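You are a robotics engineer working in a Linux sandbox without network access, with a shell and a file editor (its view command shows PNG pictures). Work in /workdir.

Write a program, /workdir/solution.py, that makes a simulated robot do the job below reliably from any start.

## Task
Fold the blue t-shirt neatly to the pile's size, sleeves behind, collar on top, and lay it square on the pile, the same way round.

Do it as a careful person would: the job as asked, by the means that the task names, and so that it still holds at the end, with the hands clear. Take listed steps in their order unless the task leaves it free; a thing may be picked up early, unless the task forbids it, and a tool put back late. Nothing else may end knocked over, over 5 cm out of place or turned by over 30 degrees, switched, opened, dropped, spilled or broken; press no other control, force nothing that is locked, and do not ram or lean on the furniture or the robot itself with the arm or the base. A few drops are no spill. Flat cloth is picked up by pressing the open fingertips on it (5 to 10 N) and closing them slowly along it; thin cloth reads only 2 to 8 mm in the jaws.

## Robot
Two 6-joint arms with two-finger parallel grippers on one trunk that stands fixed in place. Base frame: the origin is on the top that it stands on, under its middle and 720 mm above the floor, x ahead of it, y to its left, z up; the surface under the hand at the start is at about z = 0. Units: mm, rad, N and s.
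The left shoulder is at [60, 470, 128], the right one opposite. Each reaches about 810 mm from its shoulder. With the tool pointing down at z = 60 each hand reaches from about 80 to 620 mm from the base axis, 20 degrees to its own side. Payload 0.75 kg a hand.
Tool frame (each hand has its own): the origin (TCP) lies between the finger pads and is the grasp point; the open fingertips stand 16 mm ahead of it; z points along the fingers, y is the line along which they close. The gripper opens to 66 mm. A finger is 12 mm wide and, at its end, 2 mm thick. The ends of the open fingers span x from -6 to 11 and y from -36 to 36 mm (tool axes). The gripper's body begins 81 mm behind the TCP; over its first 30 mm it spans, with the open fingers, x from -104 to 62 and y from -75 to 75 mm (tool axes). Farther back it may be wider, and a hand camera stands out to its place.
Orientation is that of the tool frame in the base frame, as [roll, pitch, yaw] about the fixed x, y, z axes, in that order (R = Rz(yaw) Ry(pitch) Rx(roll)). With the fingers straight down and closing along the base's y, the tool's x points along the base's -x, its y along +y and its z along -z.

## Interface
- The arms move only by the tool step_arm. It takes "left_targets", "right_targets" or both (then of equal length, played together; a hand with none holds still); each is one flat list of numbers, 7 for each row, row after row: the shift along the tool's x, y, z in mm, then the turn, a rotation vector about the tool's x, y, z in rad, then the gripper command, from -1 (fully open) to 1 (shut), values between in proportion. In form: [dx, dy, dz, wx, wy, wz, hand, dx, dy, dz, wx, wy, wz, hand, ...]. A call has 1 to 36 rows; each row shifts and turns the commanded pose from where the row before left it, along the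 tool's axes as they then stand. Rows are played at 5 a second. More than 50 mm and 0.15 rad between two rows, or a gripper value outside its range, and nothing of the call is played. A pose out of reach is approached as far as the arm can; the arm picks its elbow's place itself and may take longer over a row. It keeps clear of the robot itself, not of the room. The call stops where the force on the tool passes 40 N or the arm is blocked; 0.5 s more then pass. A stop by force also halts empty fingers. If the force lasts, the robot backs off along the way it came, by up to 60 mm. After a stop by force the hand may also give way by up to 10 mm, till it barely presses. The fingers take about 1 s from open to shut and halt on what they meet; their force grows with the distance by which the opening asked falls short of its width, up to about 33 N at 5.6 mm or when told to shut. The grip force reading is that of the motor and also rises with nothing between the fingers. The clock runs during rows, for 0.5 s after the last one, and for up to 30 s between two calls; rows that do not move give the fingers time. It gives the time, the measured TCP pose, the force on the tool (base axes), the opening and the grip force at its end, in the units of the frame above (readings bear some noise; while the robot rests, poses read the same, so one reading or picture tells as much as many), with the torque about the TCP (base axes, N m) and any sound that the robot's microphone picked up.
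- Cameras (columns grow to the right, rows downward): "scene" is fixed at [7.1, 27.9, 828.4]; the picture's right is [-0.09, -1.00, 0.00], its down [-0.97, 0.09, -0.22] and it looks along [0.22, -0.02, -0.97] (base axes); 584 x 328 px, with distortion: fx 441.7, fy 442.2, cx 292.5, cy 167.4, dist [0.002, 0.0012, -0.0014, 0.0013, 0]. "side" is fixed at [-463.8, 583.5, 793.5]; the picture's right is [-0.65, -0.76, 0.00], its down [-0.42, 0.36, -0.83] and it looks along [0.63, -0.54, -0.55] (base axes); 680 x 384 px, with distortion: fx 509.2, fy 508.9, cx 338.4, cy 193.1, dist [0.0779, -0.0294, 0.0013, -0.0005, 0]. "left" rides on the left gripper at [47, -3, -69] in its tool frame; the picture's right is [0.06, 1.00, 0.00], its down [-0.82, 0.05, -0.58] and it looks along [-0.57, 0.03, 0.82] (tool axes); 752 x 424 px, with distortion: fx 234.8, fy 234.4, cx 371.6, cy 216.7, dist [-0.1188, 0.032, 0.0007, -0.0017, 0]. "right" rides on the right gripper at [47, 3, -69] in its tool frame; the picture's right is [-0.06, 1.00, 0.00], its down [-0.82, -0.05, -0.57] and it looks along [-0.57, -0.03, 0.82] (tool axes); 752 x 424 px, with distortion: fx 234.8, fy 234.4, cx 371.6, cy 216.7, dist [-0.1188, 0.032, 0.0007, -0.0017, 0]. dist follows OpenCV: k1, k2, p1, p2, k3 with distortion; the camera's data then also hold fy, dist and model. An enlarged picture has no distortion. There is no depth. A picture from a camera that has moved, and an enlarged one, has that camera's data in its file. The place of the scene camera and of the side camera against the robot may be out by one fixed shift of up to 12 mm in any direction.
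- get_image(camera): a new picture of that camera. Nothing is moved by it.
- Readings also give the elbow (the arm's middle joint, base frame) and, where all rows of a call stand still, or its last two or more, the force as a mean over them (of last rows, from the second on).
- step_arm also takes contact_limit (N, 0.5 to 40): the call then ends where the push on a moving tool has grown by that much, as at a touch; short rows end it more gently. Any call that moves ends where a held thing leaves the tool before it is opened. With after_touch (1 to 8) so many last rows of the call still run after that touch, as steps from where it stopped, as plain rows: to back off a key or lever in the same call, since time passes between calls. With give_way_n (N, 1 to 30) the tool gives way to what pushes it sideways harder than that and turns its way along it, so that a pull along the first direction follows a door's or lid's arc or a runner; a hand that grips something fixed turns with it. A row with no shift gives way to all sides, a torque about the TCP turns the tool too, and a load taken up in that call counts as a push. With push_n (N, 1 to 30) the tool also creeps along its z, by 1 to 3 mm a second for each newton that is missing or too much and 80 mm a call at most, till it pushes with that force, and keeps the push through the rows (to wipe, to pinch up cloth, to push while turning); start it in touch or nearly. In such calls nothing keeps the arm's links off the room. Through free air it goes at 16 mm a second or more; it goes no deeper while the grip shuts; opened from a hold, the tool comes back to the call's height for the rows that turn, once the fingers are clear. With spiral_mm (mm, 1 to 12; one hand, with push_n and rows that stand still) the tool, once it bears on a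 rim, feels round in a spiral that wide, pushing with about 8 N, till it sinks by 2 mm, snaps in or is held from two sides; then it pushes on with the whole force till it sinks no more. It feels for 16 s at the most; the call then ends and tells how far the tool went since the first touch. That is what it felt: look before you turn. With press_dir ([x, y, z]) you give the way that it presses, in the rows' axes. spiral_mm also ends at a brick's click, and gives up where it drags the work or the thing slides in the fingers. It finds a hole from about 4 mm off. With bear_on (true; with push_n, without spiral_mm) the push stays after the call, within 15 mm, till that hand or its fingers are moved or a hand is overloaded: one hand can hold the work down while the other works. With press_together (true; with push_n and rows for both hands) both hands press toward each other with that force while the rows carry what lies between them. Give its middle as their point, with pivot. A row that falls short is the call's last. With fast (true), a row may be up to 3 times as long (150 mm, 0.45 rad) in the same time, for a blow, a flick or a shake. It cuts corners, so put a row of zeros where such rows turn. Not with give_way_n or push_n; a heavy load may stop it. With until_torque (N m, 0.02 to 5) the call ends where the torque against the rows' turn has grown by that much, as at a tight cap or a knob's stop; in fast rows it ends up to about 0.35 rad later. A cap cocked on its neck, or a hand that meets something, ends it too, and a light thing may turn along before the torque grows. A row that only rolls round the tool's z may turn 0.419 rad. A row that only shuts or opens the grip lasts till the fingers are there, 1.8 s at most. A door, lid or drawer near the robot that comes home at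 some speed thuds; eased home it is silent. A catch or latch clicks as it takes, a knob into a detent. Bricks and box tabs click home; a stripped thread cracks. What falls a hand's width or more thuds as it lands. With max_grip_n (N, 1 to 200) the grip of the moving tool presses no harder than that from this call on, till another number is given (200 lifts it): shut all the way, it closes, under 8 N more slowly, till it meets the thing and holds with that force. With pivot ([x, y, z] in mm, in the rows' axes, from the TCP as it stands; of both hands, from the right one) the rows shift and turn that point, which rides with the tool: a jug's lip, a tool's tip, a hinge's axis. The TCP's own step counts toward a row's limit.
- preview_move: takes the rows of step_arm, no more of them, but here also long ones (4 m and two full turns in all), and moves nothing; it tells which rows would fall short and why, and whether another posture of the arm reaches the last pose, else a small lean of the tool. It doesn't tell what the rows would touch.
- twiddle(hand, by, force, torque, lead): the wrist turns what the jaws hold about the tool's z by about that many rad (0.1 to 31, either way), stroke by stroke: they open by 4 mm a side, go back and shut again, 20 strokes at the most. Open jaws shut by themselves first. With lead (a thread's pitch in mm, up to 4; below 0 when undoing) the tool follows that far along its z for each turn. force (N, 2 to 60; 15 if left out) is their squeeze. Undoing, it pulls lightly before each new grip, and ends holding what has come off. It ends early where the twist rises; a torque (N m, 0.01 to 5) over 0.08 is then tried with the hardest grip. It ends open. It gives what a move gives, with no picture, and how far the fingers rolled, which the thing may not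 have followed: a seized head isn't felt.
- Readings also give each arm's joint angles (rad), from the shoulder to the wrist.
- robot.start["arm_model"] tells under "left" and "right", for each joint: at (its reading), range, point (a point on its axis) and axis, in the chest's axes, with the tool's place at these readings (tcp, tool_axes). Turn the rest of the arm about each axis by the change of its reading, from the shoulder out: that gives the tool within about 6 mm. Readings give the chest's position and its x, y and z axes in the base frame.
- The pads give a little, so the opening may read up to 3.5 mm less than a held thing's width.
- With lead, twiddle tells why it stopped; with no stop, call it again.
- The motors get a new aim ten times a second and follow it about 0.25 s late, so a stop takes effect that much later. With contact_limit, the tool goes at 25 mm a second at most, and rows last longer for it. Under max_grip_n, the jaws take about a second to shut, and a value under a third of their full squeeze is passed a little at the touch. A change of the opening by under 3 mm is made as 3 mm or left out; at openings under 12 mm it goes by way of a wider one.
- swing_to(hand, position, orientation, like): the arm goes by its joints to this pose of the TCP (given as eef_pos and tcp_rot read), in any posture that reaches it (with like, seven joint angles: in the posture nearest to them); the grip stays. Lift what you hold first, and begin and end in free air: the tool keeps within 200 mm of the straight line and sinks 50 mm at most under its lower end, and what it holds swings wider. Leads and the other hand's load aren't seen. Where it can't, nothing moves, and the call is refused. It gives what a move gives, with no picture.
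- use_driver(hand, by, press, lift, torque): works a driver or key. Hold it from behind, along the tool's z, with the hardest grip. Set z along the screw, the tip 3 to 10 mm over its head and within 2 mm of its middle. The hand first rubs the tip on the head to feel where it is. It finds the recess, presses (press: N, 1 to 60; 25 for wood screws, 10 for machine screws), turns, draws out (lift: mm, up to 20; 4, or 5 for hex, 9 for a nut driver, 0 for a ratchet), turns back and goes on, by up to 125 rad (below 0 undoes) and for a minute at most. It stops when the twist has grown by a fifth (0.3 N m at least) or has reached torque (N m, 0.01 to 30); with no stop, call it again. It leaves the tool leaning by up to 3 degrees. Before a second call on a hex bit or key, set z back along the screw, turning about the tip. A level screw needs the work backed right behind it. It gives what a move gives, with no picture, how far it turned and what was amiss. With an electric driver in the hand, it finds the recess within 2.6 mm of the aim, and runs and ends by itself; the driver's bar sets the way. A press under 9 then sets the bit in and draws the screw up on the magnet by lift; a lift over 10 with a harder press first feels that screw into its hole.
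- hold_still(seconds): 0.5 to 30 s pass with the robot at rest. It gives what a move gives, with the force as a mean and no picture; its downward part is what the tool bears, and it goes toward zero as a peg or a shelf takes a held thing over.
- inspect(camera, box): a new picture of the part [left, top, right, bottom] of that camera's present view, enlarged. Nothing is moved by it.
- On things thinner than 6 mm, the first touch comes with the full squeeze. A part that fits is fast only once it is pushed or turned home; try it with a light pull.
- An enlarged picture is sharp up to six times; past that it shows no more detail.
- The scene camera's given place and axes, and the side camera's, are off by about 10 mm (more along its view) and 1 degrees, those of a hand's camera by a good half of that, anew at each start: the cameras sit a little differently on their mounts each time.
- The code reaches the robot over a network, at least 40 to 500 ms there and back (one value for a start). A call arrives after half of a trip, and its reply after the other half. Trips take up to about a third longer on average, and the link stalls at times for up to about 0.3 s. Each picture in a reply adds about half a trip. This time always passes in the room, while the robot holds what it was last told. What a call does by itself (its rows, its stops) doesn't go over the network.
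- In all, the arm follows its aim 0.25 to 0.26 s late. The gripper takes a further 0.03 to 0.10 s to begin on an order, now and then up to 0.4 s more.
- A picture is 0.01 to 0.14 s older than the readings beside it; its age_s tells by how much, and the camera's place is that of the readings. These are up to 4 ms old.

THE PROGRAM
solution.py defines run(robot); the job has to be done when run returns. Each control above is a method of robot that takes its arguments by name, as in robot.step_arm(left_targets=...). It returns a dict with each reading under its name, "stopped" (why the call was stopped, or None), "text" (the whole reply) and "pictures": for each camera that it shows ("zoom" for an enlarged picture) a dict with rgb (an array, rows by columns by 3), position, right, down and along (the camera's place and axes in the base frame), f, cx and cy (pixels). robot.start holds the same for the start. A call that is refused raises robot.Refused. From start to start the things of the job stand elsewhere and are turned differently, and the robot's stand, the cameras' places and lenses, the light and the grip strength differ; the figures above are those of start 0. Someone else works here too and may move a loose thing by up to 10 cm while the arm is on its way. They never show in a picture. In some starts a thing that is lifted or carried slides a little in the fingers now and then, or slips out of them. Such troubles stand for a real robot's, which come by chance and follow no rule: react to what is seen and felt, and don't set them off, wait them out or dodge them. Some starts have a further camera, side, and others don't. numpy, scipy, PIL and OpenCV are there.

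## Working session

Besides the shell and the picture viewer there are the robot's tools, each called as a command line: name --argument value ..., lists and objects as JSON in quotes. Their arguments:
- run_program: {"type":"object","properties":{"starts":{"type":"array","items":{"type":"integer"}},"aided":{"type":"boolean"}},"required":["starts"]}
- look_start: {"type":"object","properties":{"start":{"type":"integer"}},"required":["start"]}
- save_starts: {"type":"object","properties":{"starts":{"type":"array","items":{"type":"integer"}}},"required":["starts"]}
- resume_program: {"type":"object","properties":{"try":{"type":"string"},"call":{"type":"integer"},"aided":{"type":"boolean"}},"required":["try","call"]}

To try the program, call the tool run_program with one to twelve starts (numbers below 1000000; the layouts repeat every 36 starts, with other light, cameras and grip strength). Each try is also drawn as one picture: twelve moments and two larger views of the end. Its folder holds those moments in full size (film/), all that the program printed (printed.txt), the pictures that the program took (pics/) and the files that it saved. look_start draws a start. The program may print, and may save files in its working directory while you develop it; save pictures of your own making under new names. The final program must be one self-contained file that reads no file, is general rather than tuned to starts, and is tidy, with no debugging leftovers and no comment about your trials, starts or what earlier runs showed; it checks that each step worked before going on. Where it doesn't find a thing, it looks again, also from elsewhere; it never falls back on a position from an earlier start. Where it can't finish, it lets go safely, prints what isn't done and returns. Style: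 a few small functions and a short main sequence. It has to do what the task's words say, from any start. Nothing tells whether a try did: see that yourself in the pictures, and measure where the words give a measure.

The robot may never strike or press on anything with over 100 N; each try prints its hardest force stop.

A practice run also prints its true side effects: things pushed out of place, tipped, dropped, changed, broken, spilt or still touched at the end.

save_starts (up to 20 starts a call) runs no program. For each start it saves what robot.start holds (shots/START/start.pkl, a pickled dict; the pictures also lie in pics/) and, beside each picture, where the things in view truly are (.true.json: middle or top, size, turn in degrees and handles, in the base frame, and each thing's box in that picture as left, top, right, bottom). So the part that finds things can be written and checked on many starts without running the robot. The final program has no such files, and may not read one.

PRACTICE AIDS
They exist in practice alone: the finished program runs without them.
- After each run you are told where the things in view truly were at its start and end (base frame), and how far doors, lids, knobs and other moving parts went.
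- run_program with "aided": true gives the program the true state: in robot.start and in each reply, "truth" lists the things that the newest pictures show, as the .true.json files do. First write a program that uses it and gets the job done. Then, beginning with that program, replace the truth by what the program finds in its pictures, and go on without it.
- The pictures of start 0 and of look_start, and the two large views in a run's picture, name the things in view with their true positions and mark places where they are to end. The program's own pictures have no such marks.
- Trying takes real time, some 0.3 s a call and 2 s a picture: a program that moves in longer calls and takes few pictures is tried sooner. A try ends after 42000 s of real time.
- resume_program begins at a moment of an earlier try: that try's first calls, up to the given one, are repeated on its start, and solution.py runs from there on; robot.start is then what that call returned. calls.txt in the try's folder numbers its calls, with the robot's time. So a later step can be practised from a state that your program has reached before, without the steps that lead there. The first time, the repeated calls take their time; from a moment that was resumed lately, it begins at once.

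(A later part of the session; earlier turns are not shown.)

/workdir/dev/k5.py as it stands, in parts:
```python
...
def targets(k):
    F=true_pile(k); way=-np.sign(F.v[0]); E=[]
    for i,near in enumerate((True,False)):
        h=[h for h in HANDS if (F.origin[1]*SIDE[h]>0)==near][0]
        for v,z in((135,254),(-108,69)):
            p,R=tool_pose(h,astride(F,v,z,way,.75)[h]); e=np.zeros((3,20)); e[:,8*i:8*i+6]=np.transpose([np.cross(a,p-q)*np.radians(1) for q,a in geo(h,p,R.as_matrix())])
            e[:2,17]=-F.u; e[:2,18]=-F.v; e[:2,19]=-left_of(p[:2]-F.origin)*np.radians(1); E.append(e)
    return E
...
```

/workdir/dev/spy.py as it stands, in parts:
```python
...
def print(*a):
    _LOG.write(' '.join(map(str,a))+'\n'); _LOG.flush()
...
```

View /workdir/view/a.png

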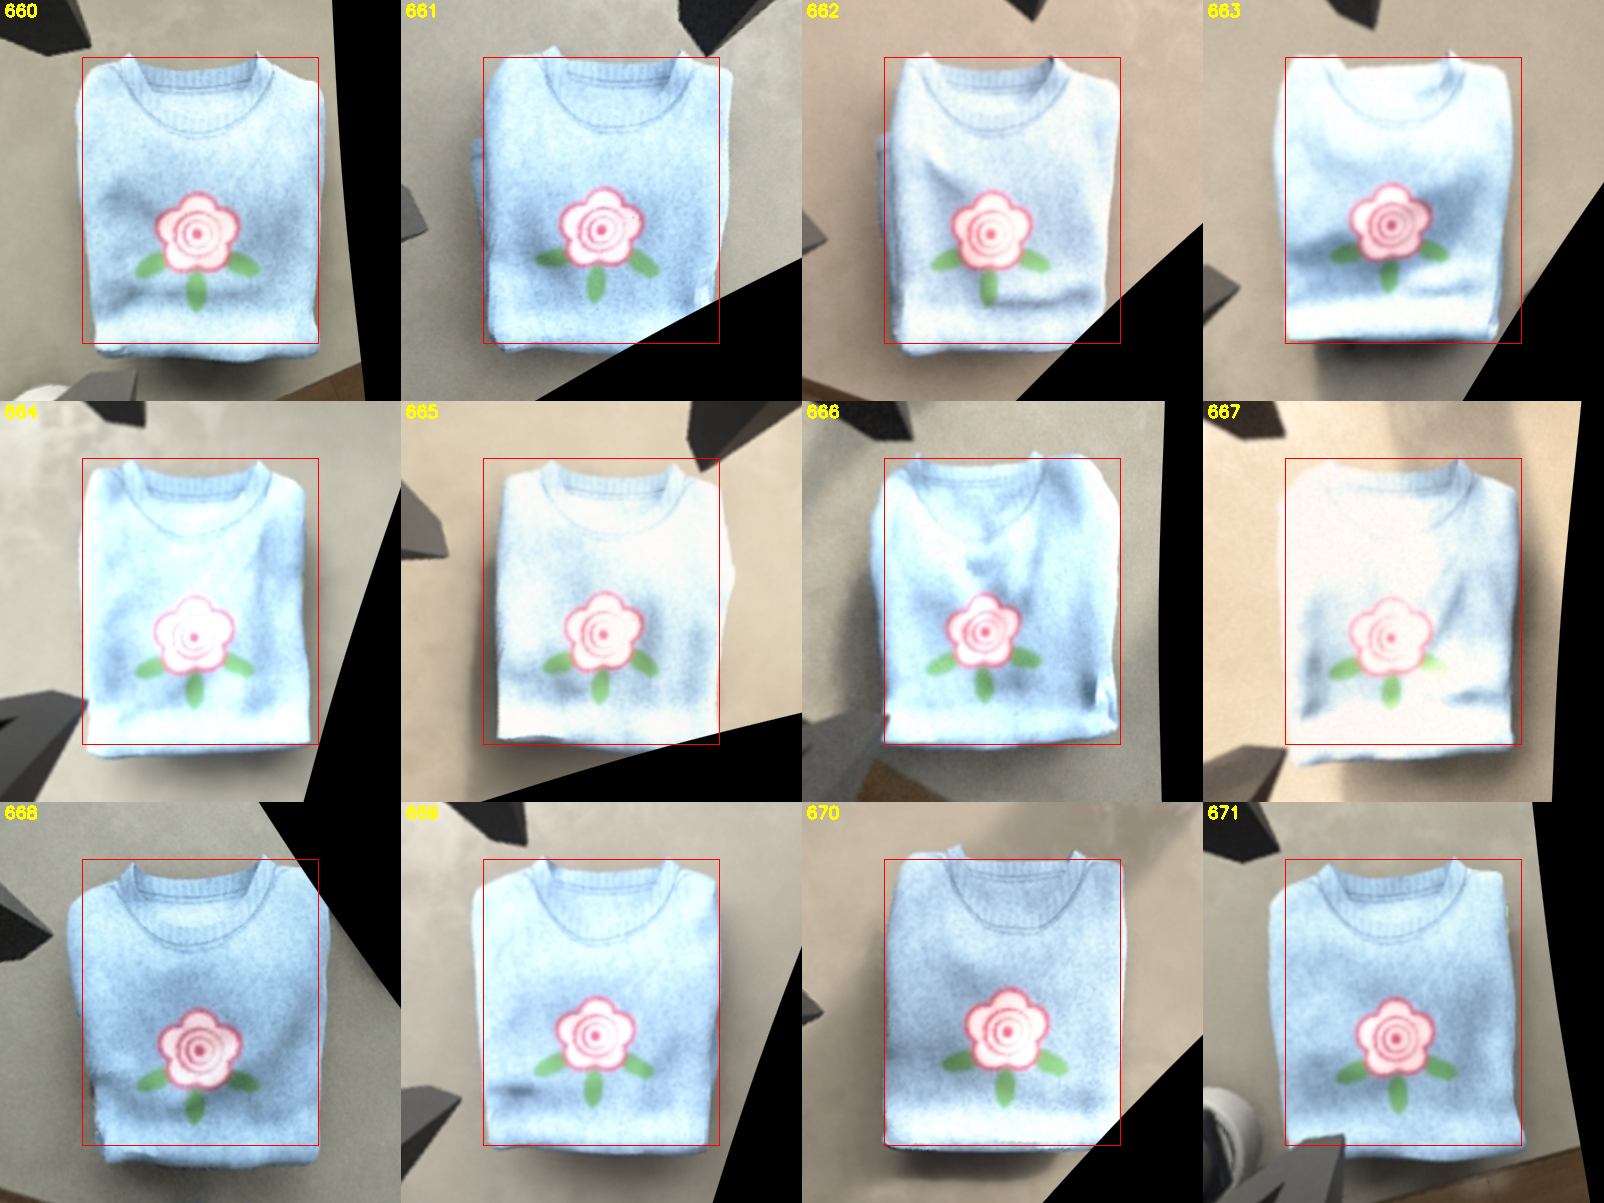

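```bash
cd /workdir; python3 - <<'E'
import numpy as np
D={600:(254,-242,144,-235,-92),601:(252,-166,171,-246,-56),602:(123,215,235,181,83),603:(156,195,260,229,103),604:(178,305,273,261,65),605:(131,242,243,286,114),606:(123,303,220,252,63),607:(42,237,154,226,94),608:(42,199,153,180,81),609:(-10,266,81,218,62),610:(315,-147,197,-167,-76),611:(323,-197,227,-244,-60),
648:(390,-211,280,-223,-78),649:(314,-201,221,-251,-65),650:(329,-245,219,-260,-80),651:(301,-298,188,-274,-100),652:(46,218,163,210,91),653:(28,263,140,219,62),654:(298,-207,192,-247,-81),655:(343,-246,250,-295,-67),656:(325,-208,223,-260,-60),657:(60,175,170,185,89),658:(128,295,231,267,85),659:(37,169,127,233,117),
660:(246,-242,144,-208,-112),661:(301,-129,201,-182,-57),662:(269,-174,169,-223,-71),663:(305,-241,186,-252,-91),664:(325,-264,221,-233,-109),665:(313,-198,219,-253,-56),666:(119,128,213,203,118),667:(292,-276,188,-237,-117),668:(131,263,230,285,103),669:(347,-295,244,-243,-115),670:(295,-204,179,-224,-77),671:(175,-230,71,-210,-106)}
o={}
for k,(x,y,px,py,a) in D.items():
    a=np.radians(a+90); v=np.array([np.cos(a),np.sin(a)]); d=np.array([x-px,y-py]); o[k]=(round(d@[v[1],-v[0]]),round(d@v))
print(o); print('largest sideways',sorted(o.items(),key=lambda e:-abs(e[1][0]))[:5])
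E
cmp solution.py dev/core_v24.py && echo pure; cat runs/06[123]_*/printed.txt | sort | uniq -c; grep -nE "open\(|truth|pickle|import |print\(|start ?[0-9]|trial" solution.py; python3 - <<'E'
import ast,re
s=open('/workdir/solution.py').read(); t=ast.parse(s)
names=[n.name for n in ast.walk(t) if isinstance(n,(ast.FunctionDef,ast.ClassDef))]+[x.id for n in t.body if isinstance(n,ast.Assign) for x in ast.walk(n.targets[0]) if isinstance(x,ast.Name)]
print('unused',[n for n in names if len(re.findall(r'\b%s\b'%n,s))<2])
E
```

```text
{600: (3, 110), 601: (-21, 112), 602: (20, 115), 603: (-10, 109), 604: (0, 105), 605: (5, 120), 606: (1, 110), 607: (19, 111), 608: (1, 113), 609: (0, 103), 610: (9, 119), 611: (7, 107), 648: (11, 110), 649: (-6, 105), 650: (4, 111), 651: (4, 115), 652: (10, 117), 653: (-14, 120), 654: (-23, 111), 655: (-9, 105), 656: (6, 114), 657: (-12, 110), 658: (19, 105), 659: (-16, 109), 660: (-7, 107), 661: (10, 113), 662: (-14, 111), 663: (-13, 119), 664: (-5, 108), 665: (7, 109), 666: (-22, 118), 667: (-12, 110), 668: (1, 101), 669: (4, 115), 670: (7, 118), 671: (-9, 105)}
largest sideways [(654, (-23, 111)), (666, (-22, 118)), (601, (-21, 112)), (602, (20, 115)), (607, (19, 111))]
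pure
7:from collections import namedtuple
8:from contextlib import suppress
10:import cv2
11:import numpy as np
12:from scipy.ndimage import binary_dilation, binary_erosion, binary_fill_holes
13:from scipy.optimize import least_squares
14:from scipy.spatial.transform import Rotation
905:        print("Not done:", trouble)
unused ['run', '__call__']
```

View /workdir/runs/063_start662/film.png

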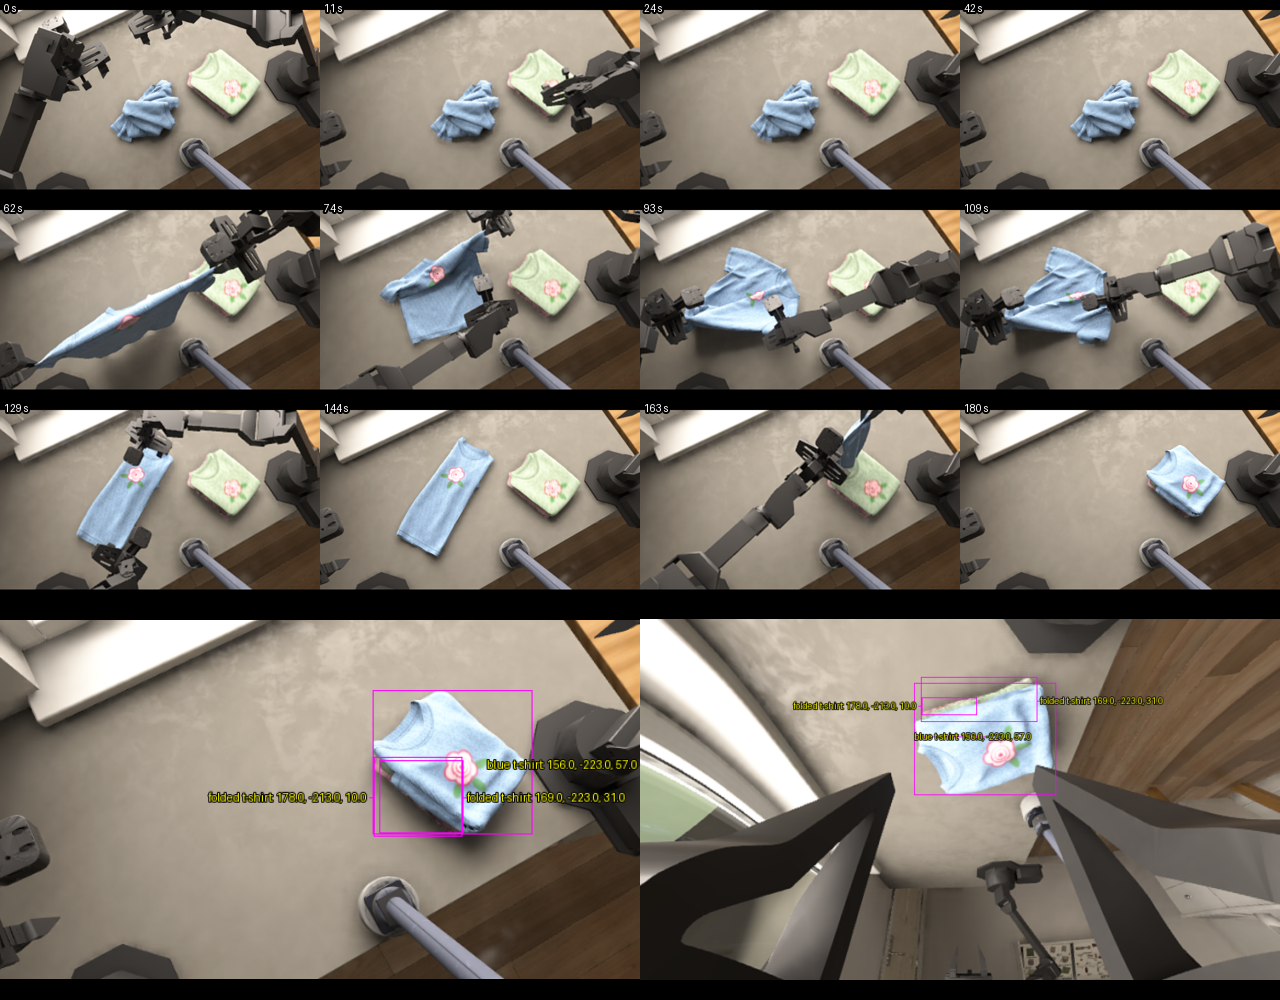

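```bash
cd /workdir; cmp solution.py dev/core_v24.py && python3 -c "import ast;ast.parse(open('solution.py').read());print('final file in place')"
```

```text
final file in place
```

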